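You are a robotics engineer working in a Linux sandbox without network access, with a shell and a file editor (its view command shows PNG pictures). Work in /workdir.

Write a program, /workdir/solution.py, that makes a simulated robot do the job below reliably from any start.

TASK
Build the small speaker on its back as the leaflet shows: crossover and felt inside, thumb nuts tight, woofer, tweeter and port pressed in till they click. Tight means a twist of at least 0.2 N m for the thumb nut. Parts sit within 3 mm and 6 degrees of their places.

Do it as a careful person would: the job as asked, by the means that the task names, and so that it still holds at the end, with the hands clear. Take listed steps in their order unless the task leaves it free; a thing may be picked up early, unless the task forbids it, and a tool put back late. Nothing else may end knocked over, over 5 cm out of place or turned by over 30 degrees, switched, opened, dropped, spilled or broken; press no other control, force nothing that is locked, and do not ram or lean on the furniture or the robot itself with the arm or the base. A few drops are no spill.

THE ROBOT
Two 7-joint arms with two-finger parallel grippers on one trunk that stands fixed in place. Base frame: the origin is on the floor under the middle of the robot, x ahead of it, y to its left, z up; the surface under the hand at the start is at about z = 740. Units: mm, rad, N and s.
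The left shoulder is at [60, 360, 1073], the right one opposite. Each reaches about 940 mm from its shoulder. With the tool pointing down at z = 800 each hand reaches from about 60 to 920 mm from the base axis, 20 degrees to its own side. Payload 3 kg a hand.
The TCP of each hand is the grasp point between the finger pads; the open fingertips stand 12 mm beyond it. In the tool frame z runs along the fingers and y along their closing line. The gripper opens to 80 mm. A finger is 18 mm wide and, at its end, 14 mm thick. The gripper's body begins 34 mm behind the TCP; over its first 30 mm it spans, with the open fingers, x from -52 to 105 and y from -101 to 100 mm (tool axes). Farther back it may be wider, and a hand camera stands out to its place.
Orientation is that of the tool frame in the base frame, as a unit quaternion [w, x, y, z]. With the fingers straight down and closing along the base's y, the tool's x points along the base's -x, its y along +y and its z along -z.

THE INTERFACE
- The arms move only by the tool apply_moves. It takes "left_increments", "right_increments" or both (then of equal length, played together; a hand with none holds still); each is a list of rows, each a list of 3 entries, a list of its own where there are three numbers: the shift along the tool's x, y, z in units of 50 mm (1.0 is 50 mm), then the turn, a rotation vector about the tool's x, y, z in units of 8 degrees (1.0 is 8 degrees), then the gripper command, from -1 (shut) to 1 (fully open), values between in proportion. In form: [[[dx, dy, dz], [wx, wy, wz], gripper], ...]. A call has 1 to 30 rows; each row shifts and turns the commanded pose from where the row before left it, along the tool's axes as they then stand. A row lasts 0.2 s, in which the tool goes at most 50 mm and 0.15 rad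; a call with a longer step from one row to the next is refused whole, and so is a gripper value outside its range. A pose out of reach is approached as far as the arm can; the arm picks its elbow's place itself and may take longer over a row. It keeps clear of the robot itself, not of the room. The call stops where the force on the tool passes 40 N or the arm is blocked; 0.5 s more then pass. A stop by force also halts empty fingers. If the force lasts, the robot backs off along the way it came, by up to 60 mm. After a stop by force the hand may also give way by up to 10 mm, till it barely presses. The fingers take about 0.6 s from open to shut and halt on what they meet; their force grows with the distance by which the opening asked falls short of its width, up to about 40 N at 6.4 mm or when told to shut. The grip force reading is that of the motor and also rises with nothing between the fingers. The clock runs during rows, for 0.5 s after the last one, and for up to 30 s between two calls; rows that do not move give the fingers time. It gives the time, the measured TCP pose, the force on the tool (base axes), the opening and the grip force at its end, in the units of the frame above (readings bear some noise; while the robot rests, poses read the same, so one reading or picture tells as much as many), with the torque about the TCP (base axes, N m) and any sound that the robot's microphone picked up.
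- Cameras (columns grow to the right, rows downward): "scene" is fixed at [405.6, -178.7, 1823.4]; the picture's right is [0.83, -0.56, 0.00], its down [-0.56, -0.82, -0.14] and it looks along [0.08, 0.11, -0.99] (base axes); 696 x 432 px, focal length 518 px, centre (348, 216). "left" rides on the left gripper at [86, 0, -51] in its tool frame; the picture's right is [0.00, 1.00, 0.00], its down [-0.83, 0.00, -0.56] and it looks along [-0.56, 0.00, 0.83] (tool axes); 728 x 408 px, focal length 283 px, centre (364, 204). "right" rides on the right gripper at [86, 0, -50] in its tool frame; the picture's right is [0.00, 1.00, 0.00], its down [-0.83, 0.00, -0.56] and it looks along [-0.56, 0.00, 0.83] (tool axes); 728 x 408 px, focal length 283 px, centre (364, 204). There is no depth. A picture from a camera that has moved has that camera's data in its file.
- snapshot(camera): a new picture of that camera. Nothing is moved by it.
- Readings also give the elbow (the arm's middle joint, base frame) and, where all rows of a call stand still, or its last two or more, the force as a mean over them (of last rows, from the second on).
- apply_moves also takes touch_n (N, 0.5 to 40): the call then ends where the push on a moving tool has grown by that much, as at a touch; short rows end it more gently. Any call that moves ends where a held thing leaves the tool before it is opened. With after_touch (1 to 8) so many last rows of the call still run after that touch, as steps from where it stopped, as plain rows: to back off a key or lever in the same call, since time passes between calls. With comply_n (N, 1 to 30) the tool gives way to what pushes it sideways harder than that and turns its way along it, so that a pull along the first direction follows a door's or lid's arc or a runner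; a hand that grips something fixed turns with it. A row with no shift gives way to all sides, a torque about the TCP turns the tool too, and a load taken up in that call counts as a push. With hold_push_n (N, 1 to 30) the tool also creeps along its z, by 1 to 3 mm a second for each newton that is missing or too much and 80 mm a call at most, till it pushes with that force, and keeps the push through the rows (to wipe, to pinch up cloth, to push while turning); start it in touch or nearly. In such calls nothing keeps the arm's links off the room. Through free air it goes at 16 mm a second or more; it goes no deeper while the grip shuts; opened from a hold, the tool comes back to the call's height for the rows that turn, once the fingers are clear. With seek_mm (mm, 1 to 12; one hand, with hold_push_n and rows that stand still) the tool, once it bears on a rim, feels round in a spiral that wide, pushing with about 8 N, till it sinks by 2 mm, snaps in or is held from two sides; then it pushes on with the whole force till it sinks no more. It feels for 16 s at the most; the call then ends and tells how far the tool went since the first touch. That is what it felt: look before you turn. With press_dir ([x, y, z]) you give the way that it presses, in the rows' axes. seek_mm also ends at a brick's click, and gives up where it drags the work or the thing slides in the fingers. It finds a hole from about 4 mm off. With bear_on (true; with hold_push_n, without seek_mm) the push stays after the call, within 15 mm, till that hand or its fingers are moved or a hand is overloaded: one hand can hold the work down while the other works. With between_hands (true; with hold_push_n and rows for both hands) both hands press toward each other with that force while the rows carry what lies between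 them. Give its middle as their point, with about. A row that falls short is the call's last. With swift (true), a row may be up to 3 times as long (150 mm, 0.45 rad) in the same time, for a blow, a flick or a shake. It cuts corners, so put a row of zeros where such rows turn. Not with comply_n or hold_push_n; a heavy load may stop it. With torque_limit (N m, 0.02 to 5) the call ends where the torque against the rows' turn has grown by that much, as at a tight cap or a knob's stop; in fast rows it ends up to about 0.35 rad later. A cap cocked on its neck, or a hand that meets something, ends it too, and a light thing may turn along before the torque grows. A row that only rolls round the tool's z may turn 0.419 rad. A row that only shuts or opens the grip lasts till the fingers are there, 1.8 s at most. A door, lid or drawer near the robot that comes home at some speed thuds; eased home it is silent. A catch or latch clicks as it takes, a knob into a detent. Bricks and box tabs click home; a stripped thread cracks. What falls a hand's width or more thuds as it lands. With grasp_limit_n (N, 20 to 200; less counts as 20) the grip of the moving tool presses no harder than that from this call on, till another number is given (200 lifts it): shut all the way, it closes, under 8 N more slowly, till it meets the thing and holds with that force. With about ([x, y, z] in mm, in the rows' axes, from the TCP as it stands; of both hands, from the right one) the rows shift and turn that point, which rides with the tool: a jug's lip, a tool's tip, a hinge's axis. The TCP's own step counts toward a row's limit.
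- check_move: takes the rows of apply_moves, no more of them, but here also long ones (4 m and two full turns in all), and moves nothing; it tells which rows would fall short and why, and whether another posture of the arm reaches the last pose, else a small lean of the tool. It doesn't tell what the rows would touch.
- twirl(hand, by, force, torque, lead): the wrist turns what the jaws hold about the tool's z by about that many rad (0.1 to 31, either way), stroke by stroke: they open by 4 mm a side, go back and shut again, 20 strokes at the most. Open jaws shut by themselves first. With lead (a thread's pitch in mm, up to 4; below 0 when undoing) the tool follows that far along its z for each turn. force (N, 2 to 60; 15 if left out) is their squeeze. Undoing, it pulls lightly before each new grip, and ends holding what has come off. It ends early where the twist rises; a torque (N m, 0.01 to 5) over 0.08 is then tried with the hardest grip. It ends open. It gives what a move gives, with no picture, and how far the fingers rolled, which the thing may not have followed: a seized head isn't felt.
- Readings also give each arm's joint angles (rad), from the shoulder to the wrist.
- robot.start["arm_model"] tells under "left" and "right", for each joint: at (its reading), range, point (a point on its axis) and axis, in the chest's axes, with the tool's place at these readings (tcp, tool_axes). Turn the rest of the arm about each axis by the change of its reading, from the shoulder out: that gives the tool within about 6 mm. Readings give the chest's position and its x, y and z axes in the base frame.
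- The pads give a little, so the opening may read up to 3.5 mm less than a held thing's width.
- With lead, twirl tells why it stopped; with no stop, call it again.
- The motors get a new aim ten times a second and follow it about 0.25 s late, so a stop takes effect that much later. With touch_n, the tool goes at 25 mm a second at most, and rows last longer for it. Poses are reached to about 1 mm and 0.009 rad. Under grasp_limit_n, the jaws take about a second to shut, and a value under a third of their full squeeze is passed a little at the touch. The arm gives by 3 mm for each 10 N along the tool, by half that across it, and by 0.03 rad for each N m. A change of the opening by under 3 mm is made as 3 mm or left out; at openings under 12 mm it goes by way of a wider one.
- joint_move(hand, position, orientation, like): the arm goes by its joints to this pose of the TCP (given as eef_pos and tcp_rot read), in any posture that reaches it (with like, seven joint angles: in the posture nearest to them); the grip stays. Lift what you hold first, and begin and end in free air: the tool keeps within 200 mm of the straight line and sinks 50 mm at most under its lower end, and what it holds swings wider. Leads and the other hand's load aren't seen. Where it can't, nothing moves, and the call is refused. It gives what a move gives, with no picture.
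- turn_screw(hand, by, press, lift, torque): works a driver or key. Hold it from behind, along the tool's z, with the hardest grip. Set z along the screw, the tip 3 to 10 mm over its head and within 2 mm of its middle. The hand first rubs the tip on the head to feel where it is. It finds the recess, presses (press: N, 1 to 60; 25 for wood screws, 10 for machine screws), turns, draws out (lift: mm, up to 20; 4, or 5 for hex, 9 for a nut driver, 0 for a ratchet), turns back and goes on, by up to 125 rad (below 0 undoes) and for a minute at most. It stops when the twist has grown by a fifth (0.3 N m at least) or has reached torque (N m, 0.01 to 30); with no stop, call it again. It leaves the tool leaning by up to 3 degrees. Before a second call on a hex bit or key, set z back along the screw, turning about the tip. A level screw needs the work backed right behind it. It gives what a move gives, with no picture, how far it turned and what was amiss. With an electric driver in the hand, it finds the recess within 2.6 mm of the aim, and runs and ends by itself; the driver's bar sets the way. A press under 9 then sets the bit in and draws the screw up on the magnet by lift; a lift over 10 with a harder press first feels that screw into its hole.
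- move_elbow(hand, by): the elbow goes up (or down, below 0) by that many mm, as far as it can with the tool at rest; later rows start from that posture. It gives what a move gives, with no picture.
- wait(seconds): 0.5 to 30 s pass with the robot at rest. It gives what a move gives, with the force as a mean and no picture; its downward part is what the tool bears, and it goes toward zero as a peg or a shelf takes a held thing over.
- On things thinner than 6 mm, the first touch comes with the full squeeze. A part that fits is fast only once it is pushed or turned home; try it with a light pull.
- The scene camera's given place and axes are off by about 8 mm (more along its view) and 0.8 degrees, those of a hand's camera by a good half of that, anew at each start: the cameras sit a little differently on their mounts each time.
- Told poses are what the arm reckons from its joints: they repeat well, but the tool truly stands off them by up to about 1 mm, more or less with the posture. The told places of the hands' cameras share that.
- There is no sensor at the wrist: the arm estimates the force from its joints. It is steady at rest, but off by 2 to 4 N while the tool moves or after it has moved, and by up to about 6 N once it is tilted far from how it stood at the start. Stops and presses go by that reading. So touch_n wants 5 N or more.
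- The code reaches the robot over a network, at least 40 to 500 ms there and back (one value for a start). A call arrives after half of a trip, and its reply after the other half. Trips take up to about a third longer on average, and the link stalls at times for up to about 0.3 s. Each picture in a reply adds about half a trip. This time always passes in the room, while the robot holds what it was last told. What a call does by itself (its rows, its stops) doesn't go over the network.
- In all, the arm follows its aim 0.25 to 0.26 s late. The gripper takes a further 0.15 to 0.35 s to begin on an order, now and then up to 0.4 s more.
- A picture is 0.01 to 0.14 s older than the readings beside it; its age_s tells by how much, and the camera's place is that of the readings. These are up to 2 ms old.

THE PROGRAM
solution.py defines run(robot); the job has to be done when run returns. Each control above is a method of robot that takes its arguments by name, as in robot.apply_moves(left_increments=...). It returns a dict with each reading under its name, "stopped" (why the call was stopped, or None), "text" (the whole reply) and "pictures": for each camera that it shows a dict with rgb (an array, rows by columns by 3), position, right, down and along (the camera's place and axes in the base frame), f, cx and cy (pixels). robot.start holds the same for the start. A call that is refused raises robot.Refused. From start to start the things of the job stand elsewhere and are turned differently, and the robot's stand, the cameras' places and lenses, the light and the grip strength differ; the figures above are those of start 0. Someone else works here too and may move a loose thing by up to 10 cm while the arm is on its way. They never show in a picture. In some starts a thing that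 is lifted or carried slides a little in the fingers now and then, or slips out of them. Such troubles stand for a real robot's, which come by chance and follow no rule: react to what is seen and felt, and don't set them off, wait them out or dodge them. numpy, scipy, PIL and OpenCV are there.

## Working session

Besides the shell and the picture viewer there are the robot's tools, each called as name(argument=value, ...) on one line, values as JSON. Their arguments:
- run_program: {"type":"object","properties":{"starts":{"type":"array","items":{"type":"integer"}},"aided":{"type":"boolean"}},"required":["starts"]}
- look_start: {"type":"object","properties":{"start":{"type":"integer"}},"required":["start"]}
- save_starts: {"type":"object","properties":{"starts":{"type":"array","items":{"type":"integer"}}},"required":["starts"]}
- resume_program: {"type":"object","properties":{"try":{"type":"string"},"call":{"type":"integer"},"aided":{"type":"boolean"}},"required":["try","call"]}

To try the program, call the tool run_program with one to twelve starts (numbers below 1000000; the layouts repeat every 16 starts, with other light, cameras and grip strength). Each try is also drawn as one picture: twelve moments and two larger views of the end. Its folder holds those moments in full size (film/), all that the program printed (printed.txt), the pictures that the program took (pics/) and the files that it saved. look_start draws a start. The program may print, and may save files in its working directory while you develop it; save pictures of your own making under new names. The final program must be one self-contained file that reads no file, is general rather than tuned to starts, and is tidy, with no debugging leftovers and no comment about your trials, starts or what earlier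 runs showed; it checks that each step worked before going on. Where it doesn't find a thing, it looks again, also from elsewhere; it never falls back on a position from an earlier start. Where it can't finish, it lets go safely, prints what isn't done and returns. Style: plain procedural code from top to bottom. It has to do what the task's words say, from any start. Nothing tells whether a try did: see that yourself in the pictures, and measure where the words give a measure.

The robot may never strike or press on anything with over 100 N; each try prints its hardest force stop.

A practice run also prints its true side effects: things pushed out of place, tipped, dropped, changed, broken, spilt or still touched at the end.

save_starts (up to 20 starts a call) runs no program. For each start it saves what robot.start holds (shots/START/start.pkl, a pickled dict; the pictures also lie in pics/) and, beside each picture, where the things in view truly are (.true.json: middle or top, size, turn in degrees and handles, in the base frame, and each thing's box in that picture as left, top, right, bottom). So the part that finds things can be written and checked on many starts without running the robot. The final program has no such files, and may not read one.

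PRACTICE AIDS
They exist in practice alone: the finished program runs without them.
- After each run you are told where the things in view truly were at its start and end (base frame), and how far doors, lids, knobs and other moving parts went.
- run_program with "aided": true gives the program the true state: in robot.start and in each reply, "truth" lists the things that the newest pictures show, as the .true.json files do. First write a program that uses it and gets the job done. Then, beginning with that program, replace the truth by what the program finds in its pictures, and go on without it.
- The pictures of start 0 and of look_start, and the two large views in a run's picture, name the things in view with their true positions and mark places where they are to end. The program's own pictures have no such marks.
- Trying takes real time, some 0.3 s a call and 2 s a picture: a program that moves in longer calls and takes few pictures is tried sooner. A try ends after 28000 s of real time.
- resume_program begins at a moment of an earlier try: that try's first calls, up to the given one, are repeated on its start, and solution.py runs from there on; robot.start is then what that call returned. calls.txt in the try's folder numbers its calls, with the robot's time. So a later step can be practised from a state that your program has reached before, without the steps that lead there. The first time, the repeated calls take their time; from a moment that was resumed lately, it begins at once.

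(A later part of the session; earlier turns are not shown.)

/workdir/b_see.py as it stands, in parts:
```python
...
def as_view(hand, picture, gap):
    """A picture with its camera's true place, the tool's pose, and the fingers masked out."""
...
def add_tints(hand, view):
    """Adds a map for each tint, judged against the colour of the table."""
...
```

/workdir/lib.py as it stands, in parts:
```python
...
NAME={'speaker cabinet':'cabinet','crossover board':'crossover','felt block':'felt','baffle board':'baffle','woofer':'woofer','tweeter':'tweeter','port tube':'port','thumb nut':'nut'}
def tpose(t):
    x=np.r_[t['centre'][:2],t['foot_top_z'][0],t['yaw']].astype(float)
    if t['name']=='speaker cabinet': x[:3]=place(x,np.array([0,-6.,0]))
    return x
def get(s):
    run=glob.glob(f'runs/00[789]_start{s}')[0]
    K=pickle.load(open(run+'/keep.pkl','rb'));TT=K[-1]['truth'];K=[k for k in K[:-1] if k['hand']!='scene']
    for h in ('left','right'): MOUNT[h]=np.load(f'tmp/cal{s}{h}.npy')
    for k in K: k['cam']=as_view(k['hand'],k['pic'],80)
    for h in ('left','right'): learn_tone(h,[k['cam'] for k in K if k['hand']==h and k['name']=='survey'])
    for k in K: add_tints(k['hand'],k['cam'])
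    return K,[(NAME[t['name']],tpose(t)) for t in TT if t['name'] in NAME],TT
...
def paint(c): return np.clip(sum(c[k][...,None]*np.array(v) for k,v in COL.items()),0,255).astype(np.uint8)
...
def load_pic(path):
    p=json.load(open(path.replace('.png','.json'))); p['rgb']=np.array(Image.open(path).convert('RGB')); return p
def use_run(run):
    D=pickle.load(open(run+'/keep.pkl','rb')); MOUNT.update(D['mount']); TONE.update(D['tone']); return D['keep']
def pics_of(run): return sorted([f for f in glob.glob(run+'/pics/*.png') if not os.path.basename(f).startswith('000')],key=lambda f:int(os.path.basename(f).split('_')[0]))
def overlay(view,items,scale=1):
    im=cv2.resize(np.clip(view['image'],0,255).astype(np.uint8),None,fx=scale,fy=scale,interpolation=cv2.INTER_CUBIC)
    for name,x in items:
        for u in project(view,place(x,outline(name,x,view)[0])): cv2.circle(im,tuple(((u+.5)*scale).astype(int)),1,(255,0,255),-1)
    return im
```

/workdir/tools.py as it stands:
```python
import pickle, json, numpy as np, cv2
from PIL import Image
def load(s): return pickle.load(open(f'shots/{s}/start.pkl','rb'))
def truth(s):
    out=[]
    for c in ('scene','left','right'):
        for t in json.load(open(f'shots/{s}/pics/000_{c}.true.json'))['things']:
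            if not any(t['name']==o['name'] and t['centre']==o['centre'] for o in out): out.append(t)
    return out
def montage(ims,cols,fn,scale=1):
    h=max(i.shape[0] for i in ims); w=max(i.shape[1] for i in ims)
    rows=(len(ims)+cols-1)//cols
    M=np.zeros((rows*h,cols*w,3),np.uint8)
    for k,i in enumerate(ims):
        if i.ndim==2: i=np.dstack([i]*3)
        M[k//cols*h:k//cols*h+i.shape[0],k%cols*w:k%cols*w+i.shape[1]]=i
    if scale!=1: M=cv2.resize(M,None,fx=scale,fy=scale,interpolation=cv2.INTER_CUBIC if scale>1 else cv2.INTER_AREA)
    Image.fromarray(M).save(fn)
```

```bash
cd /workdir && awk '/STEP thumb nut 3 tight/{f=1} f' runs/026_start32/log.txt | grep -E "tighten|stroke|screw|find" | cut -c1-200 | sed -n '1,60p' | awk 'NR<=4 || NR>13'; echo; awk '/STEP thumb nut 3 tight/{f=1} f' runs/026_start33/log.txt | grep -E "tighten|stroke|screw|find" | cut -c1-200 | sed -n '1,50p' | awk 'NR<=4 || NR>15'
```

```text
 966.3 find baffle [611.3 -94.  818.  -96. ] from guess [-1.  -0.2  0.   0.1] score 0.58 match 0.62 err [-0.7 -0.   0.  -0. ] tilt 0
 966.3 find nut [699.9 -55.8 833.    0. ] from guess [1.1 0.2 0.  0. ] score 0.87 match 0.80 err [-0.1  1.2  0.   0. ] tilt 0
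 970.9 screw [699.9 -55.8 842.5 100.    0.    0. ] 100 -35.0 nut [ 0.5 -1. ] foot 833.0 | baffle [612.0, -94.0] yaw -96.0 | rel -21.0
 974.0 stroke 135 None [-0.12, -0.04, -0.13] [-0.7, -0.9, 1.1] 23.8 nut [-0.7 -0.5] foot 833.0 | baffle [611.0, -95.0] yaw -96.0 | rel -155.0
1037.8 stroke 1485 None [-0.04, -0.19, -0.31] [0.2, -1.6, 1.5] 22.7 nut [ 0.3 -0.3] foot 829.0 | baffle [611.0, -95.0] yaw -96.0 | rel -52.0
1044.2 stroke 1620 None [-0.17, -0.11, -0.34] [0.8, -1.4, 1.6] 22.7 nut [-0.8 -0.3] foot 828.0 | baffle [611.0, -95.0] yaw -96.0 | rel 173.0
1050.2 stroke 1755 None [-0.06, 0.0, -0.11] [0.5, -2.1, 0.1] 22.7 nut [-0.6 -0.4] foot 828.0 | baffle [611.0, -95.0] yaw -96.0 | rel 38.0
1056.1 stroke 1890 None [0.02, -0.11, -0.09] [0.1, 1.4, 1.5] 22.7 nut [-0.4 -0.4] foot 828.0 | baffle [611.0, -95.0] yaw -96.0 | rel -97.0
1062.1 stroke 2025 None [-0.09, -0.38, -0.33] [-1.9, -1.8, 3.2] 22.7 nut [-0.7 -0.2] foot 827.0 | baffle [611.0, -95.0] yaw -96.0 | rel 128.0
1068.0 stroke 2115 None [0.05, -0.23, -0.12] [1.3, 2.0, 1.2] 22.7 nut [-0.7 -0.8] foot 827.0 | baffle [611.0, -94.0] yaw -96.0 | rel 38.0
1071.6 stroke 2115 True [-0.02, -0.1, -0.16] [-1.1, 0.7, -0.2] 22.7 nut [-0.3 -0.7] foot 827.0 | baffle [611.0, -94.0] yaw -96.0 | rel 38.0
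1073.7   tighten 2120.0 T -0.38 swivel 0.0 match 0.50 w 22.7 [-1.   0.1] nut [-0.2 -0.7] foot 827.0 | baffle [611.0, -94.0] yaw -96.0 | rel 33.0
1074.8   tighten 2125.0 T -0.36 swivel 0.0 match 0.47 w 22.7 [-0.5  0.3] nut [-0.2 -0.7] foot 827.0 | baffle [611.0, -94.0] yaw -96.0 | rel 28.0
1075.9   tighten 2130.0 T -0.35 swivel 0.0 match 0.46 w 22.7 [-0.5  0.4] nut [-0.2 -0.7] foot 827.0 | baffle [611.0, -94.0] yaw -96.0 | rel 23.0
1077.1   tighten 2135.0 T -0.16 swivel 0.0 match 0.45 w 22.7 [-0.6  0.5] nut [-0.2 -0.7] foot 827.0 | baffle [611.0, -94.0] yaw -96.0 | rel 18.0
1078.2   tighten 2140.0 T -0.09 swivel 0.0 match 0.53 w 22.7 [-0.7  0.4] nut [-0.2 -0.7] foot 827.0 | baffle [611.0, -94.0] yaw -96.0 | rel 13.0
1079.3   tighten 2145.0 T 0.01 swivel 0.2 match 0.50 w 22.7 [-0.5  0.4] nut [-0.2 -0.7] foot 827.0 | baffle [611.0, -94.0] yaw -96.0 | rel 8.0
1080.4   tighten 2150.0 T -0.12 swivel 0.0 match 0.47 w 22.7 [-0.8  0.5] nut [-0.2 -0.7] foot 827.0 | baffle [611.0, -94.0] yaw -96.0 | rel 3.0
1081.5   tighten 2155.0 T -0.02 swivel 0.1 match 0.47 w 22.7 [-0.9  0.6] nut [-0.2 -0.7] foot 827.0 | baffle [611.0, -94.0] yaw -96.0 | rel -2.0
1082.6   tighten 2160.0 T -0.31 swivel 0.0 match 0.52 w 22.7 [-0.7  0.5] nut [-0.2 -0.7] foot 827.0 | baffle [611.0, -94.0] yaw -96.0 | rel -7.0
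1083.7   tighten 2165.0 T -0.22 swivel 0.0 match 0.45 w 22.7 [-0.7  0.6] nut [-0.2 -0.7] foot 827.0 | baffle [611.0, -94.0] yaw -96.0 | rel -12.0
1084.7   tighten 2170.0 T -0.25 swivel 0.0 match 0.43 w 22.7 [-0.8  0.4] nut [-0.2 -0.7] foot 827.0 | baffle [611.0, -94.0] yaw -96.0 | rel -17.0
1085.8   tighten 2175.0 T -0.22 swivel 0.0 match 0.44 w 22.7 [-0.9  0.4] nut [-0.2 -0.7] foot 827.0 | baffle [611.0, -94.0] yaw -96.0 | rel -22.0
1086.9   tighten 2180.0 T -0.14 swivel 0.1 match 0.48 w 22.7 [-0.7  0.4] nut [-0.2 -0.7] foot 827.0 | baffle [611.0, -94.0] yaw -96.0 | rel -27.0
1088.1   tighten 2185.0 T -0.03 swivel 0.3 match 0.40 w 22.7 [-0.4  0.2] nut [-0.2 -0.7] foot 827.0 | baffle [611.0, -94.0] yaw -96.0 | rel -32.0
1089.2   tighten 2190.0 T -0.09 swivel 0.1 match 0.57 w 22.7 [-0.7  0.3] nut [-0.2 -0.7] foot 827.0 | baffle [611.0, -94.0] yaw -96.0 | rel -37.0
1090.3   tighten 2195.0 T 0.00 swivel 0.1 match 0.48 w 22.7 [-0.6  0.4] nut [-0.2 -0.7] foot 827.0 | baffle [611.0, -94.0] yaw -96.0 | rel -41.0
1091.4   tighten 2200.0 T 0.08 swivel 0.0 match 0.50 w 22.7 [-0.9  0.3] nut [-0.2 -0.7] foot 827.0 | baffle [611.0, -94.0] yaw -96.0 | rel -45.0
1092.5   tighten 2205.0 T 0.18 swivel 0.1 match 0.47 w 22.7 [-0.7  0.3] nut [-0.2 -0.7] foot 827.0 | baffle [611.0, -94.0] yaw -96.0 | rel -50.0
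1093.6   tighten 2210.0 T 0.24 swivel 0.2 match 0.47 w 22.7 [-0.9  0.2] nut [-0.2 -0.5] foot 827.0 | baffle [611.0, -94.0] yaw -96.0 | rel -54.0
1094.7   tighten 2215.0 T 0.29 swivel 1.1 match 0.46 w 23.0 [-0.8  0. ] nut [-0.4 -0.5] foot 827.0 | baffle [610.0, -93.0] yaw -97.0 | rel -56.0
1095.7   tighten 2220.0 T 0.27 swivel 1.0 match 0.46 w 23.4 [-1.   0.2] nut [-0.6 -0.5] foot 827.0 | baffle [610.0, -93.0] yaw -97.0 | rel -56.0
1096.9   tighten 2225.0 T 0.13 swivel 0.9 match 0.43 w 23.8 [-1.2  0.3] nut [-0.8 -0.5] foot 827.0 | baffle [610.0, -93.0] yaw -97.0 | rel -56.0
1098.0   tighten 2230.0 T 0.14 swivel 0.0 match 0.48 w 24.1 [-1.2  0.4] nut [-0.7 -0.5] foot 827.0 | baffle [610.0, -93.0] yaw -97.0 | rel -57.0
1099.0   tighten 2235.0 T 0.11 swivel 0.1 match 0.47 w 24.1 [-1.   0.2] nut [-0.6 -0.5] foot 827.0 | baffle [610.0, -93.0] yaw -97.0 | rel -57.0
1100.1   tighten 2240.0 T -0.02 swivel 0.1 match 0.46 w 24.1 [-0.5 -0.1] nut [-0.1 -0.7] foot 827.0 | baffle [610.0, -93.0] yaw -97.0 | rel -57.0
1101.2   tighten 2245.0 T -0.24 swivel 0.2 match 0.49 w 23.8 [-0.2 -0.4] nut [ 0.1 -0.9] foot 827.0 | baffle [610.0, -93.0] yaw -97.0 | rel -57.0
1102.3   tighten 2250.0 T -0.17 swivel 0.1 match 0.45 w 23.0 [-0.7 -0.1] nut [-0.4 -0.6] foot 827.0 | baffle [610.0, -93.0] yaw -97.0 | rel -57.0
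1108.1 stroke 2250 True [0.2, -0.16, -0.14] [1.4, 0.6, 0.1] 23.4 nut [-0.1 -1.4] foot 827.0 | baffle [610.0, -93.0] yaw -97.0 | rel -57.0
1110.2   tighten 2255.0 T -0.03 swivel 0.0 match 0.49 w 22.7 [-0.9 -1.1] nut [-0.1 -1.5] foot 827.0 | baffle [610.0, -93.0] yaw -97.0 | rel -56.0
1111.3   tighten 2260.0 T 0.12 swivel 0.4 match 0.40 w 22.7 [-0.3 -0.5] nut [-0.6 -1.5] foot 827.0 | baffle [610.0, -93.0] yaw -98.0 | rel -56.0
1112.4   tighten 2265.0 T 0.09 swivel 0.4 match 0.45 w 23.4 [-0.6 -0.7] nut [-0.6 -1.6] foot 827.0 | baffle [610.0, -93.0] yaw -98.0 | rel -56.0
1113.5   tighten 2270.0 T 0.14 swivel 0.2 match 0.50 w 23.8 [-0.8 -1. ] nut [-0.8 -2. ] foot 827.0 | baffle [610.0, -93.0] yaw -98.0 | rel -57.0
1114.6   tighten 2275.0 T 0.04 swivel 0.0 match 0.48 w 24.1 [-1.  -0.8] nut [-0.9 -1.8] foot 827.0 | baffle [610.0, -93.0] yaw -98.0 | rel -57.0
1115.6   tighten 2280.0 T -0.24 swivel 0.1 match 0.50 w 24.1 [-1.1 -0.8] nut [-1.  -1.6] foot 827.0 | baffle [610.0, -93.0] yaw -98.0 | rel -57.0
1116.8   tighten 2285.0 T -0.12 swivel 0.1 match 0.44 w 24.1 [-1.4 -0.6] nut [-1.  -1.6] foot 827.0 | baffle [610.0, -93.0] yaw -98.0 | rel -57.0
1117.8   tighten 2290.0 T -0.23 swivel 0.0 match 0.49 w 23.8 [-1.3 -0.4] nut [-0.9 -1.4] foot 827.0 | baffle [610.0, -93.0] yaw -98.0 | rel -57.0
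1119.0   tighten 2295.0 T -0.30 swivel 0.0 match 0.49 w 23.0 [-1.2 -0.3] nut [-0.8 -1.8] foot 827.0 | baffle [610.0, -93.0] yaw -98.0 | rel -57.0
1120.0   tighten 2300.0 T -0.15 swivel 0.0 match 0.49 w 22.7 [-1.3 -0.4] nut [-0.6 -1. ] foot 827.0 | baffle [610.0, -93.0] yaw -97.0 | rel -58.0
1121.1   tighten 2305.0 T 0.21 swivel 0.1 match 0.43 w 22.7 [-1.4 -0.4] nut [-0.7 -0.9] foot 827.0 | baffle [610.0, -93.0] yaw -98.0 | rel -57.0
1122.2   tighten 2310.0 T 0.21 swivel 0.4 match 0.44 w 23.0 [-1.6 -0.6] nut [-1.  -1.9] foot 827.0 | baffle [610.0, -93.0] yaw -98.0 | rel -57.0

 731.5 find baffle [ 722.4 -217.3  818.   -97.7] from guess [ 0.3 -0.2  0.   0.1] score 0.66 match 0.69 err [ 0.4 -0.3  0.   0.3] tilt 0
 731.5 find nut [ 811.1 -181.4  833.     0. ] from guess [0.1 0.4 0.  0. ] score 0.88 match 0.75 err [ 0.1 -0.4  0.   0. ] tilt 0
 736.5 screw [ 811.1 -181.4  842.5  100.     0.     0. ] 100 -80 nut [0.4 0.8] foot 833.0 | baffle [722.0, -217.0] yaw -98.0 | rel 150.0
 740.1 stroke 180 None [-0.08, 0.0, -0.02] [0.3, 0.4, 0.6] 24.1 nut [ 0.  -0.3] foot 832.0 | baffle [722.0, -217.0] yaw -98.0 | rel -31.0
 823.8 stroke 2115 True [0.18, 0.04, 0.0] [-0.4, -0.5, 0.7] 23.9 nut [ 0.2 -0.6] foot 827.0 | baffle [722.0, -217.0] yaw -98.0 | rel -168.0
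 826.1   tighten 2120.0 T 0.08 swivel 0.0 match 0.57 w 23.9 [-0.1 -1.2] nut [ 0.1 -0.6] foot 827.0 | baffle [722.0, -217.0] yaw -98.0 | rel -173.0
 827.4   tighten 2125.0 T -0.04 swivel 0.1 match 0.51 w 23.9 [-0.1 -1.2] nut [ 0.1 -0.6] foot 827.0 | baffle [722.0, -217.0] yaw -98.0 | rel -178.0
 828.6   tighten 2130.0 T -0.05 swivel 0.0 match 0.50 w 23.9 [-0.1 -1.1] nut [ 0.  -0.6] foot 827.0 | baffle [722.0, -217.0] yaw -98.0 | rel 177.0
 829.8   tighten 2135.0 T -0.04 swivel 0.0 match 0.55 w 23.9 [-0.2 -1. ] nut [ 0.  -0.6] foot 827.0 | baffle [722.0, -217.0] yaw -98.0 | rel 172.0
 831.0   tighten 2140.0 T -0.02 swivel 0.1 match 0.45 w 23.9 [-0.1 -0.9] nut [-0.1 -0.6] foot 827.0 | baffle [722.0, -217.0] yaw -98.0 | rel 167.0
 832.4   tighten 2145.0 T 0.08 swivel 0.0 match 0.45 w 23.9 [-0.2 -0.8] nut [-0.1 -0.6] foot 827.0 | baffle [722.0, -217.0] yaw -98.0 | rel 162.0
 833.6   tighten 2150.0 T 0.07 swivel 0.0 match 0.40 w 23.9 [-0.4 -0.8] nut [-0.2 -0.6] foot 827.0 | baffle [722.0, -217.0] yaw -98.0 | rel 157.0
 834.9   tighten 2155.0 T 0.09 swivel 0.0 match 0.42 w 23.9 [-0.6 -0.7] nut [-0.2 -0.6] foot 827.0 | baffle [722.0, -217.0] yaw -98.0 | rel 152.0
 836.2   tighten 2160.0 T 0.16 swivel 0.2 match 0.41 w 23.9 [-0.5 -1.1] nut [-0.3 -0.6] foot 827.0 | baffle [722.0, -217.0] yaw -98.0 | rel 147.0
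 837.4   tighten 2165.0 T 0.14 swivel 0.2 match 0.36 w 23.9 [-0.6 -0.9] nut [-0.3 -0.5] foot 827.0 | baffle [722.0, -217.0] yaw -98.0 | rel 142.0
 838.7   tighten 2170.0 T 0.14 swivel 0.2 match 0.31 w 23.9 [-0.7 -0.9] nut [-0.3 -0.5] foot 827.0 | baffle [722.0, -217.0] yaw -98.0 | rel 137.0
 840.0   tighten 2175.0 T 0.23 swivel 0.2 match 0.28 w 23.9 [-1.1 -0.6] nut [-0.4 -0.5] foot 827.0 | baffle [722.0, -217.0] yaw -98.0 | rel 132.0
 841.5   tighten 2180.0 T 0.23 swivel 0.0 match 0.35 w 23.9 [-1.  -0.4] nut [-0.3 -0.5] foot 827.0 | baffle [722.0, -217.0] yaw -98.0 | rel 127.0
 842.7   tighten 2185.0 T 0.43 swivel 0.0 match 0.42 w 23.9 [-1.  -0.4] nut [-0.3 -0.4] foot 827.0 | baffle [722.0, -217.0] yaw -98.0 | rel 122.0
 843.9   tighten 2190.0 T 0.38 swivel 0.0 match 0.34 w 23.9 [-1.1 -0.2] nut [-0.3 -0.4] foot 827.0 | baffle [722.0, -217.0] yaw -98.0 | rel 122.0
 845.1   tighten 2195.0 T 0.16 swivel 0.0 match 0.32 w 23.9 [-0.9  0.1] nut [ 0.1 -0.2] foot 827.0 | baffle [722.0, -217.0] yaw -98.0 | rel 121.0
 846.4   tighten 2200.0 T 0.24 swivel 0.0 match 0.27 w 23.8 [-1.   0.4] nut [ 0.2 -0.3] foot 827.0 | baffle [722.0, -217.0] yaw -98.0 | rel 121.0
 847.6   tighten 2205.0 T 0.11 swivel 0.0 match 0.29 w 23.4 [-0.5 -0.8] nut [ 0.1 -0.3] foot 827.0 | baffle [722.0, -217.0] yaw -98.0 | rel 121.0
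 848.9   tighten 2210.0 T -0.09 swivel 0.3 match 0.35 w 22.9 [-0.4 -0.6] nut [ 0.1 -0.3] foot 827.0 | baffle [722.0, -217.0] yaw -98.0 | rel 121.0
 850.1   tighten 2215.0 T 0.29 swivel 0.3 match 0.33 w 22.5 [-0.4 -0.5] nut [ 0.1 -0.3] foot 827.0 | baffle [722.0, -217.0] yaw -98.0 | rel 121.0
 851.4   tighten 2220.0 T 0.32 swivel 0.4 match 0.35 w 22.5 [-0.4 -0.6] nut [ 0.  -0.3] foot 827.0 | baffle [722.0, -217.0] yaw -98.0 | rel 118.0
 852.6   tighten 2225.0 T 0.27 swivel 0.4 match 0.36 w 22.7 [-0.5 -0.4] nut [0.  0.2] foot 827.0 | baffle [722.0, -217.0] yaw -99.0 | rel 115.0
 853.9   tighten 2230.0 T 0.26 swivel 0.4 match 0.14 w 22.7 [-6.9  4.8] nut [0.  0.3] foot 827.0 | baffle [720.0, -211.0] yaw -102.0 | rel 113.0
 855.2   tighten 2235.0 T 0.13 swivel 0.4 match 0.07 w 22.7 [2.2 3.1] nut [-0.6 -0.1] foot 827.0 | baffle [718.0, -205.0] yaw -106.0 | rel 112.0
 856.7   tighten 2240.0 T 0.20 swivel 0.4 match 0.03 w 22.9 [3.1 1.8] nut [0.3 0.1] foot 827.0 | baffle [717.0, -201.0] yaw -109.0 | rel 112.0
 858.1   tighten 2245.0 T 0.24 swivel 0.4 match 0.06 w 22.9 [6.5 0.5] nut [-0.7  0. ] foot 827.0 | baffle [716.0, -192.0] yaw -113.0 | rel 111.0
 859.4   tighten 2250.0 T 0.13 swivel 0.4 match 0.06 w 23.0 [ 9.2 -3. ] nut [0.3 0.4] foot 827.0 | baffle [715.0, -188.0] yaw -116.0 | rel 111.0
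 860.6   tighten 2255.0 T 0.26 swivel 0.4 match 0.04 w 23.6 [ 6.5 -0.5] nut [0.5 0.3] foot 827.0 | baffle [715.0, -186.0] yaw -117.0 | rel 110.0
 861.9   tighten 2260.0 T 0.13 swivel 0.4 match 0.04 w 23.6 [10.7 -0.3] nut [ 0.5 -0.5] foot 827.0 | baffle [715.0, -179.0] yaw -121.0 | rel 110.0
 863.2   tighten 2265.0 T 0.30 swivel 0.4 match 0.04 w 23.8 [ 4.2 -0.9] nut [ 0.7 -0.7] foot 827.0 | baffle [715.0, -178.0] yaw -122.0 | rel 110.0
 864.5   tighten 2270.0 T 0.25 swivel 0.4 match 0.07 w 23.9 [22.2 -3. ] nut [0.4 0.1] foot 827.0 | baffle [715.0, -178.0] yaw -122.0 | rel 110.0
 865.8   tighten 2275.0 T 0.21 swivel 0.4 match 0.05 w 23.9 [ 2.  -3.3] nut [ 0.7 -0.1] foot 827.0 | baffle [715.0, -178.0] yaw -122.0 | rel 110.0
 867.1   tighten 2280.0 T 0.11 swivel 0.4 match 0.04 w 23.8 [-5.5 -2.2] nut [0.5 0.1] foot 827.0 | baffle [715.0, -178.0] yaw -122.0 | rel 109.0
 868.3   tighten 2285.0 T -0.04 swivel 0.4 match 0.07 w 23.6 [-10.5   2.4] nut [ 0.5 -0.8] foot 827.0 | baffle [715.0, -178.0] yaw -122.0 | rel 109.0
```

```bash
cd /workdir && for s in 32 33 35 41 44; do echo == $s; grep -B3 "TROUBLE.*not where" runs/026_start$s/log.txt | grep -E "find|pic|TROUBLE" | cut -c1-200 | grep -B2 TROUBLE | grep -v "^--" | head -15; done
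```

```text
== 32
 111.4    pic 13 left [607.   67.  796.  -49.4  -0.1   0.2]
 111.4 find crossover [581.3  60.6 740.   62. ] from guess [-25.7  -6.4   0.  -28. ] score 0.25 match 0.08 err [ 18.3  39.6   0.  -26. ] tilt 0
 111.4 TROUBLE crossover the crossover is not where it was 
 390.1 find cabinet [615.7 -90.4 740.  -88.9] from guess [-0.1 -0.9  0.   0. ] score 0.30 match 0.40 err [-0.3  0.7  0.   0.1] tilt 0
 390.1 TROUBLE baffle the cabinet is not where it was 
== 33
 160.9    pic 17 right [ 779.4 -372.   843.   -90.     0.     0. ]
 160.9 find baffle [ 773.2 -374.5  762.   272.9] from guess [ 5.2 -2.5  0.   2.9] score 0.95 match 0.48 err [ 0.2  0.5  0.  -0.1] tilt 0
 160.9 TROUBLE baffle the baffle is not where it was 
 965.8    pic 167 right [763.9 -14.  808.1  27.    1.1   0.6]
 965.8 find woofer [763.7 -14.6 740.    0. ] from guess [-0.3 -0.6  0.   0. ] score 0.24 match 0.09 err [-2.3  4.4  0.   0. ] tilt 0
 965.8 TROUBLE thumb nut 4 on its stud the woofer is not where it was 
1016.7    pic 174 right [766.  -15.9 808.   24.2   0.5  -1.5]
1016.7 find woofer [765.9 -18.9 740.    0. ] from guess [-0.1 -2.9  0.   0. ] score 0.34 match 0.14 err [-0.1  0.1  0.   0. ] tilt 0
1016.7 TROUBLE thumb nut 4 on its stud the woofer is not where it was 
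1064.8    pic 181 right [763.9 -15.8 808.   28.7   1.4  -2.4]
1064.8 find woofer [787.8   2.1 740.    0. ] from guess [23.8 18.1  0.   0. ] score 0.27 match 0.10 err [21.8 21.1  0.   0. ] tilt 0
1064.8 TROUBLE thumb nut 4 on its stud the woofer is not where it was 
== 35
 268.3 find cabinet [ 676.4 -142.1  740.    73.4] from guess [-11.4   3.    0.   -0.2] score 0.35 match 0.59 err [-10.3   2.6   0.   -0.6] tilt 0
 268.3 TROUBLE felt the cabinet is not where it was 
 351.6    pic 36 right [ 723.4 -156.2  950.   -16.8    0.     0. ]
 351.6 find cabinet [ 685.7 -145.4  740.    73.4] from guess [ 3.1 -1.4  0.   0. ] score 0.28 match 0.71 err [-1.1 -0.7  0.  -0.6] tilt 0
 351.6 TROUBLE felt the cabinet is not where it was 
== 41
  55.5    pic 6 right [ 472. -140.  800.  -12.    0.    0.]
  55.5 find crossover [ 470.4 -136.9  740.    86.2] from guess [-1.6  3.1  0.   8.2] score 0.00 match 0.12 err [ 35.4 -87.9   0.   10.2] tilt 0
  55.5 TROUBLE crossover the crossover is not where it was 
 327.6 find cabinet [ 643.9 -108.1  740.   -87.9] from guess [12.4 -5.2  0.   0. ] score 0.34 match 0.60 err [12.9  1.1  0.   0.1] tilt 0
 327.6 TROUBLE baffle the cabinet is not where it was 
1499.2    pic 318 left [819.9 162.  794.1 -14.7   1.9  -0.5]
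1499.2 find tweeter [822.6 164.3 740.   -0. ] from guess [ 2.6  2.3  0.  -0. ] score 0.93 match 0.32 err [-0.4  0.3  0.  -0. ] tilt 0
1499.2 TROUBLE tweeter the tweeter is not where it was 
1547.7    pic 325 left [819.9 162.  794.1 -14.7   1.9  -0.5]
1547.7 find tweeter [823.1 164.5 740.    0. ] from guess [3.1 2.5 0.  0. ] score 0.92 match 0.41 err [0.1 0.5 0.  0. ] tilt 0
1547.7 TROUBLE tweeter the tweeter is not where it was 
1598.8    pic 332 left [819.9 162.  794.1 -14.7   1.9  -0.5]
1598.8 find tweeter [822.9 164.7 740.   -0. ] from guess [ 2.9  2.7  0.  -0. ] score 0.87 match 0.46 err [-0.1  0.7  0.  -0. ] tilt 0
1598.8 TROUBLE tweeter the tweeter is not where it was 
1688.5    pic 340 right [655.  95. 800.  35.   0.   0.]
== 44
 111.5    pic 11 left [565.   27.6 789.  -84.    0.2   0.1]
 111.5 find felt [567.7  27.4 740.   96.1] from guess [ 2.7 -0.6  0.   0.1] score 0.11 match 0.77 err [-0.3 -0.6  0.   0.1] tilt 0
 111.5 TROUBLE felt the felt is not where it was 
 162.9    pic 18 left [565.   27.6 789.  -84.    0.2   0.1]
 162.9 find felt [567.6  27.5 740.   96. ] from guess [ 2.6 -0.5  0.   0. ] score 0.10 match 0.65 err [-0.4 -0.5  0.   0. ] tilt 0
 162.9 TROUBLE felt the felt is not where it was 
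 213.5    pic 25 left [565.   27.6 789.  -84.    0.2   0.1]
 213.5 find felt [567.6  27.4 740.   96.3] from guess [ 2.6 -0.6  0.   0.3] score 0.09 match 0.83 err [-0.4 -0.6  0.   0.3] tilt 0
 213.5 TROUBLE felt the felt is not where it was 
```

```bash
cd /workdir && cat > tmp/v.py <<'E'
exec(open('lib.py').read())
import sys
def view_at(run,t):
    K=use_run(run); i=[j for j,k in enumerate(K) if abs(k['clock']-t)<.15]
    i=i[-1]; k=K[i]; f=pics_of(run)[i]; return add_tints(k['hand'],as_view(k['hand'],load_pic(f),k['gap'])),k
def truths(k,*names): return [(NAME[t['name']],tpose(t)) for t in k['truth'] or [] if NAME.get(t['name']) in names]
def sheet(ims,n=2,path='tmp/a.png'):
    ims=list(ims)+[np.zeros_like(ims[0])]*(-len(ims)%n)
    Image.fromarray(np.vstack([np.hstack(ims[i:i+n]) for i in range(0,len(ims),n)])).save(path)
E
cat > tmp/q4.py <<'E'
exec(open('tmp/v.py').read())
ims=[]
for s,t,name in ((35,268.3,'cabinet'),(41,327.6,'cabinet'),(44,111.5,'felt'),(41,1499.2,'tweeter')):
    v,k=view_at(f'runs/026_start{s}',t)
    ims+= [overlay(v,truths(k,name)),paint(v)]
sheet(ims)
E
python tmp/q4.py
```

```text
(no output)
```

View /workdir/tmp/a.png

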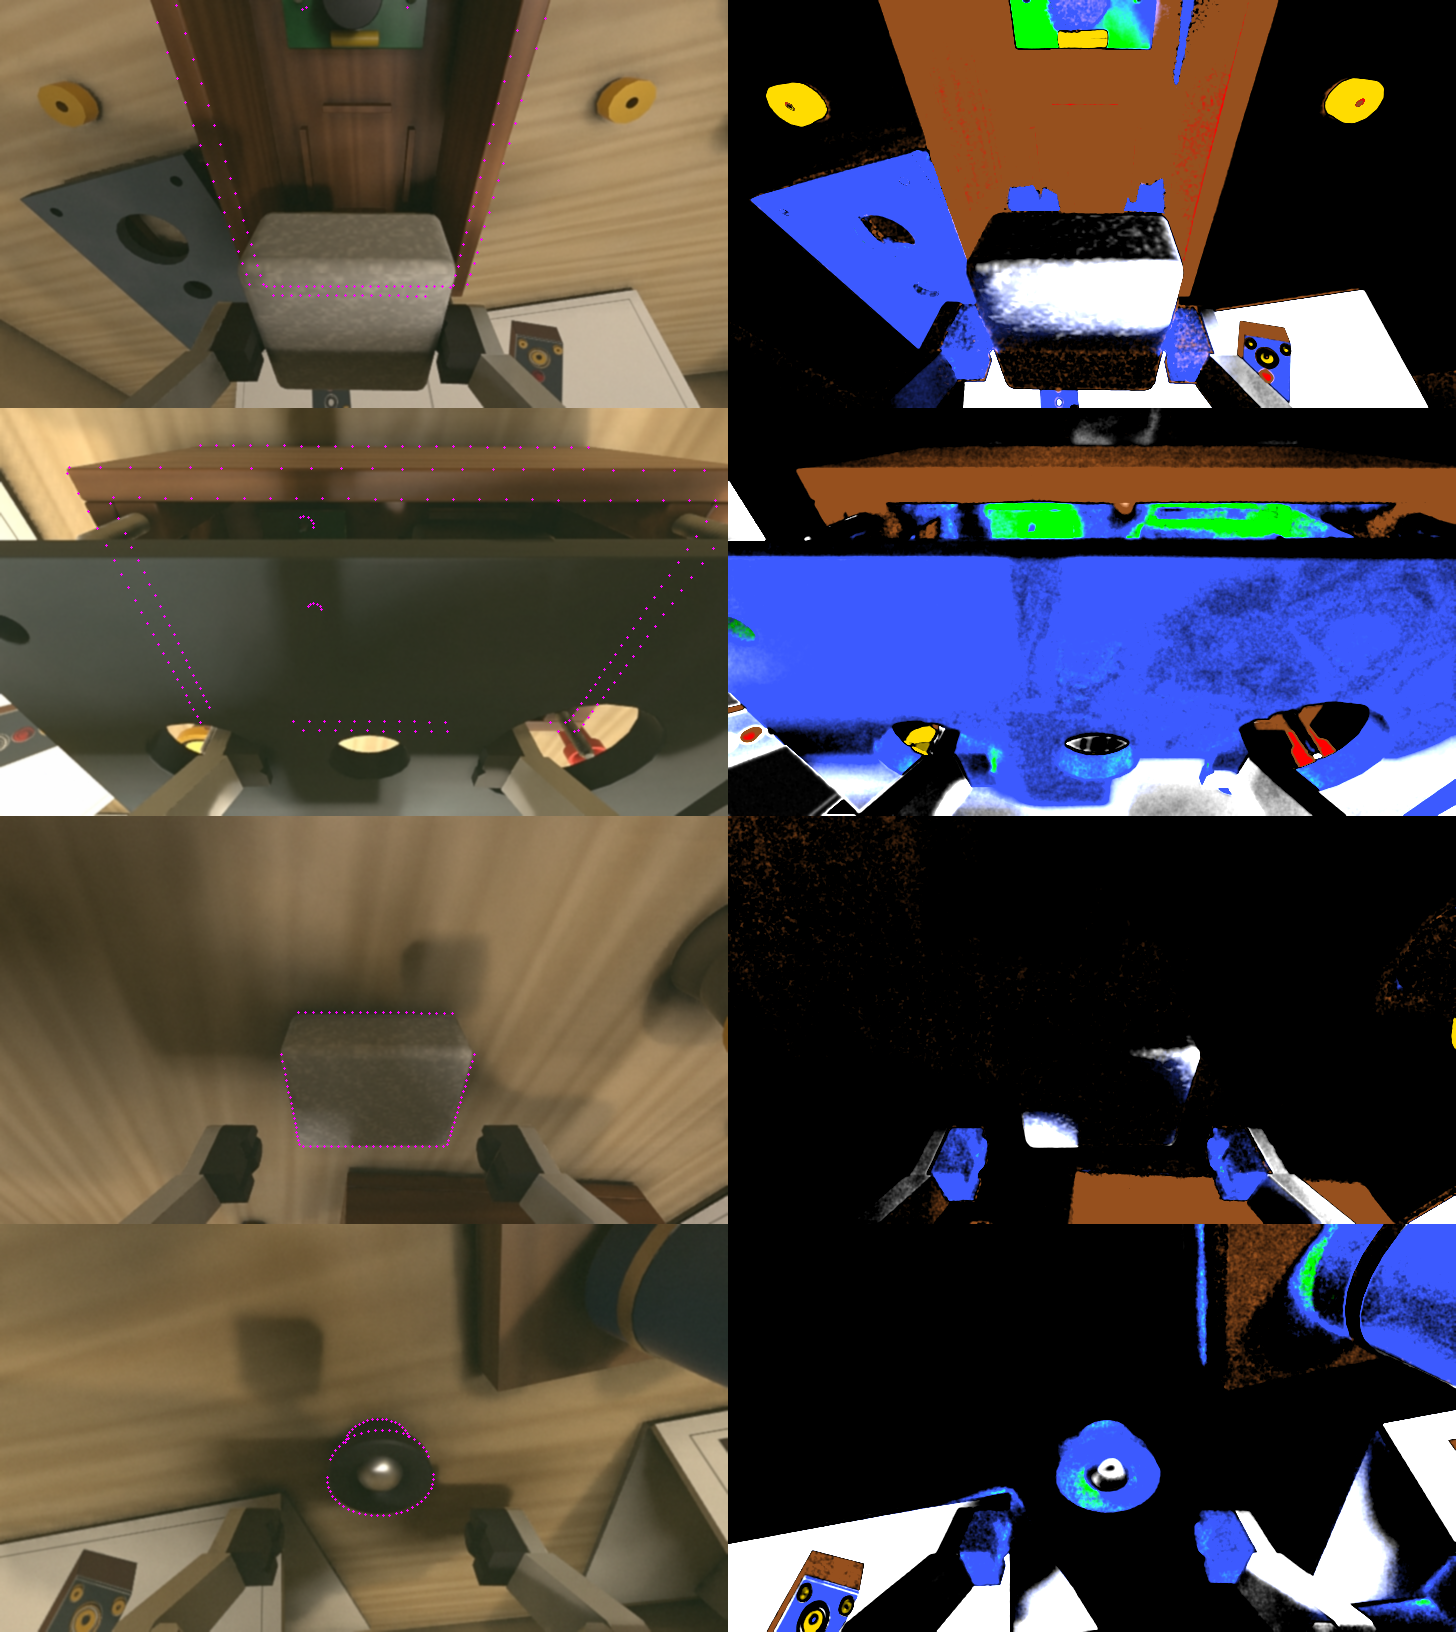

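```bash
cd /workdir && cat > tmp/s1.py <<'E'
import re,glob,numpy as np
rows=[]
for f in glob.glob('runs/02[3-9]_*/log.txt'):
    for l in open(f):
        m=re.match(r'\s*([\d.]+) find (\w+) \[(.*?)\] from guess \[(.*?)\] score ([-\d.]+) match ([\d.]+) err \[(.*?)\] tilt (\d+)',l)
        if m: 
            e=np.array(m[7].split(),float); g=np.array(m[4].split(),float)
            rows.append((m[2],float(m[5]),float(m[6]),np.hypot(*e[:2]),abs(e[3]),np.hypot(*g[:2]),int(m[8]),f[5:17],m[1],e[2]))
print(len(rows))
for r in sorted(rows,key=lambda r:r[1]+r[2]):
    if r[1]+r[2]<1.0 or r[3]>2.5: print('%-9s s %.2f m %.2f err %.1f %.1f moved %.1f tilt %d %s %s dz %.0f'%r)
for n in set(r[0] for r in rows):
    a=np.array([r[1:5] for r in rows if r[0]==n and r[3]<2.5]); print(n,len(a),np.percentile(a,[5,50,95],axis=0).round(2).tolist())
E
python tmp/s1.py; for s in 39; do grep -B12 -A8 "TROUBLE.*left the tool" runs/026_start$s/log.txt | grep -v -E "EXTRA|stock (cab|baf|woo|por|twe)" | cut -c1-160 | tail -14; done
```

```text
363
nut       s 0.00 m 0.09 err 28.8 0.0 moved 28.6 tilt 0 026_start36/ 315.7 dz 0
crossover s 0.00 m 0.12 err 94.8 10.2 moved 3.5 tilt 0 026_start41/ 55.5 dz 0
nut       s 0.00 m 0.14 err 0.5 0.0 moved 2.7 tilt 0 026_start39/ 432.7 dz 0
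woofer    s 0.24 m 0.09 err 5.0 0.0 moved 0.7 tilt 0 026_start33/ 965.8 dz 0
crossover s 0.25 m 0.08 err 43.6 26.0 moved 26.5 tilt 0 026_start32/ 111.4 dz 0
woofer    s 0.27 m 0.10 err 30.3 0.0 moved 29.9 tilt 0 026_start33/ 1064.8 dz 0
woofer    s 0.34 m 0.14 err 0.1 0.0 moved 2.9 tilt 0 026_start33/ 1016.7 dz 0
nut       s 0.46 m 0.17 err 4.3 0.0 moved 3.2 tilt 90 026_start39/ 1074.8 dz 5
nut       s 0.47 m 0.18 err 5.0 0.0 moved 4.2 tilt 90 026_start39/ 1168.0 dz 5
nut       s 0.49 m 0.17 err 4.8 0.0 moved 4.0 tilt 90 026_start39/ 1121.7 dz 5
cabinet   s 0.30 m 0.40 err 0.8 0.1 moved 0.9 tilt 0 026_start32/ 390.1 dz 0
nut       s 0.18 m 0.56 err 0.6 0.0 moved 2.4 tilt 0 026_start33/ 423.8 dz 0
felt      s 0.10 m 0.65 err 0.6 0.0 moved 2.6 tilt 0 026_start44/ 162.9 dz 0
cabinet   s 0.32 m 0.47 err 1.1 0.2 moved 0.7 tilt 0 026_start32/ 464.4 dz 0
cabinet   s 0.30 m 0.51 err 0.5 0.7 moved 0.9 tilt 0 024_start44/ 187.9 dz 0
baffle    s 0.35 m 0.50 err 0.5 0.5 moved 0.4 tilt 0 026_start44/ 1262.2 dz 0
felt      s 0.11 m 0.77 err 0.7 0.1 moved 2.8 tilt 0 026_start44/ 111.5 dz 0
cabinet   s 0.37 m 0.51 err 1.0 0.0 moved 0.3 tilt 0 026_start33/ 226.1 dz 0
felt      s 0.14 m 0.76 err 0.4 0.1 moved 2.8 tilt 0 026_start44/ 267.5 dz 0
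cabinet   s 0.38 m 0.53 err 0.6 0.1 moved 1.1 tilt 0 026_start41/ 404.8 dz 0
cabinet   s 0.32 m 0.60 err 4.3 0.7 moved 5.2 tilt 0 026_start35/ 342.3 dz 0
felt      s 0.09 m 0.83 err 0.7 0.3 moved 2.7 tilt 0 026_start44/ 213.5 dz 0
cabinet   s 0.37 m 0.55 err 1.3 0.6 moved 0.9 tilt 0 026_start39/ 412.8 dz 0
baffle    s 0.30 m 0.63 err 0.2 0.1 moved 0.2 tilt 0 026_start33/ 480.8 dz 0
baffle    s 0.37 m 0.57 err 0.6 0.9 moved 1.5 tilt 0 024_start46/ 379.5 dz 0
cabinet   s 0.34 m 0.60 err 12.9 0.1 moved 13.4 tilt 0 026_start41/ 327.6 dz 0
baffle    s 0.33 m 0.61 err 1.0 0.3 moved 0.5 tilt 0 026_start39/ 705.5 dz 0
cabinet   s 0.35 m 0.59 err 10.6 0.6 moved 11.8 tilt 0 026_start35/ 268.3 dz 0
baffle    s 0.31 m 0.64 err 1.0 0.0 moved 0.8 tilt 0 024_start46/ 388.4 dz 0
baffle    s 0.30 m 0.65 err 0.9 0.2 moved 0.9 tilt 0 026_start41/ 690.8 dz 0
crossover s 0.14 m 0.81 err 1.3 0.4 moved 0.0 tilt 0 026_start39/ 85.7 dz 0
cabinet   s 0.35 m 0.61 err 0.9 0.2 moved 0.4 tilt 0 026_start36/ 294.6 dz 0
baffle    s 0.29 m 0.67 err 0.4 0.1 moved 0.6 tilt 0 024_start46/ 952.1 dz 0
baffle    s 0.30 m 0.67 err 0.5 0.1 moved 0.5 tilt 0 024_start46/ 1016.8 dz 0
cabinet   s 0.33 m 0.64 err 0.4 0.0 moved 0.5 tilt 0 026_start44/ 362.1 dz 0
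baffle    s 0.43 m 0.55 err 1.3 0.4 moved 0.6 tilt 0 024_start46/ 532.2 dz 0
baffle    s 0.48 m 0.50 err 0.4 0.4 moved 0.2 tilt 0 026_start44/ 1276.1 dz 0
baffle    s 0.47 m 0.52 err 0.7 0.7 moved 0.4 tilt 0 026_start39/ 873.3 dz 0
cabinet   s 0.28 m 0.71 err 1.3 0.6 moved 3.4 tilt 0 026_start35/ 351.6 dz 0
cabinet   s 0.55 m 0.54 err 6.3 0.1 moved 6.3 tilt 0 026_start41/ 321.6 dz 0
felt      s 1.05 m 0.74 err 2.5 0.7 moved 1.5 tilt 0 026_start39/ 385.4 dz 0
tweeter 8 [[0.5, 0.34, 0.47, 0.0], [0.9, 0.44, 0.62, 0.0], [0.94, 0.82, 1.18, 0.0]]
cabinet 77 [[0.31, 0.53, 0.22, 0.0], [0.62, 0.81, 0.85, 0.2], [0.94, 0.89, 1.63, 0.6]]
woofer 9 [[0.56, 0.39, 0.12, 0.0], [0.94, 0.81, 0.51, 0.0], [1.0, 0.94, 1.01, 0.0]]
nut 58 [[0.63, 0.68, 0.2, 0.0], [0.86, 0.78, 0.59, 0.0], [0.92, 0.84, 1.32, 0.0]]
crossover 30 [[0.38, 0.71, 0.17, 0.05], [0.8, 0.8, 0.71, 0.4], [1.0, 0.91, 1.18, 0.7]]
felt 34 [[0.11, 0.65, 0.33, 0.0], [0.54, 0.84, 0.75, 0.3], [1.08, 0.95, 1.65, 0.7]]
port 10 [[0.81, 0.62, 0.15, 0.0], [0.86, 0.7, 0.48, 0.0], [0.9, 0.88, 1.09, 0.0]]
baffle 124 [[0.31, 0.55, 0.14, 0.0], [0.66, 0.66, 0.63, 0.3], [0.96, 0.82, 1.66, 0.68]]
 482.6    pic 53 right [601.8 104.  754.5  40.    0.    0. ]
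 482.6 in hand nut [601.5 105.3 740.   -0. ] match 0.71 err [ 0.5 -0.7  0.  -0. ] tilt 0
 484.2 TROUBLE thumb nut 1 on its stud a move of the right hand ended early: stopped in row 5 (right hand): the held thing left the tool; the commanded pose is 
 493.9    pic 54 left [ 400.  130. 1040.    0.    0.    0.]
--
1015.3 hover right [458.   68.  754.5  75.    0.    0. ] err [-0.8  0.5  0.5  0.  -0.  -0.2] elbow [190.0, -231.0, 1344.0]
1020.7    pic 131 right [458.   68.  784.5  75.    0.    0. ]
1020.7 find nut [459.   68.3 740.   -0. ] from guess [ 1.   0.3  0.  -0. ] score 0.76 match 0.75 err [-0.   0.3  0.  -0. ] tilt 0
1024.9 picked nut right [459.   68.3 754.5  75.    0.    0. ] err [-0.5  0.4 -0.1 -0.1 -0.2 -0.1] width 23.5 [0.8, 1.9, 0.8]
1024.9    pic 132 right [459.   68.3 754.5  75.    0.    0. ]
1024.9 in hand nut [457.8  69.  740.   -0. ] match 0.70 err [-0.2  0.   0.  -0. ] tilt 0
1026.3    MOVED thumb nut [458.  69. 747.] -> [445.  75. 752.] yaw 107.0 65.0 tilt 90 hands [ 429.7  380.1 1050.3] [458.5  68.5 820.5]
1026.3 TROUBLE thumb nut 4 on its stud a move of the right hand ended early: stopped in row 4 (right hand): the held thing left the tool; the commanded pose is 
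1037.7    pic 133 left [ 400.  130. 1040.    0.    0.    0.]
```

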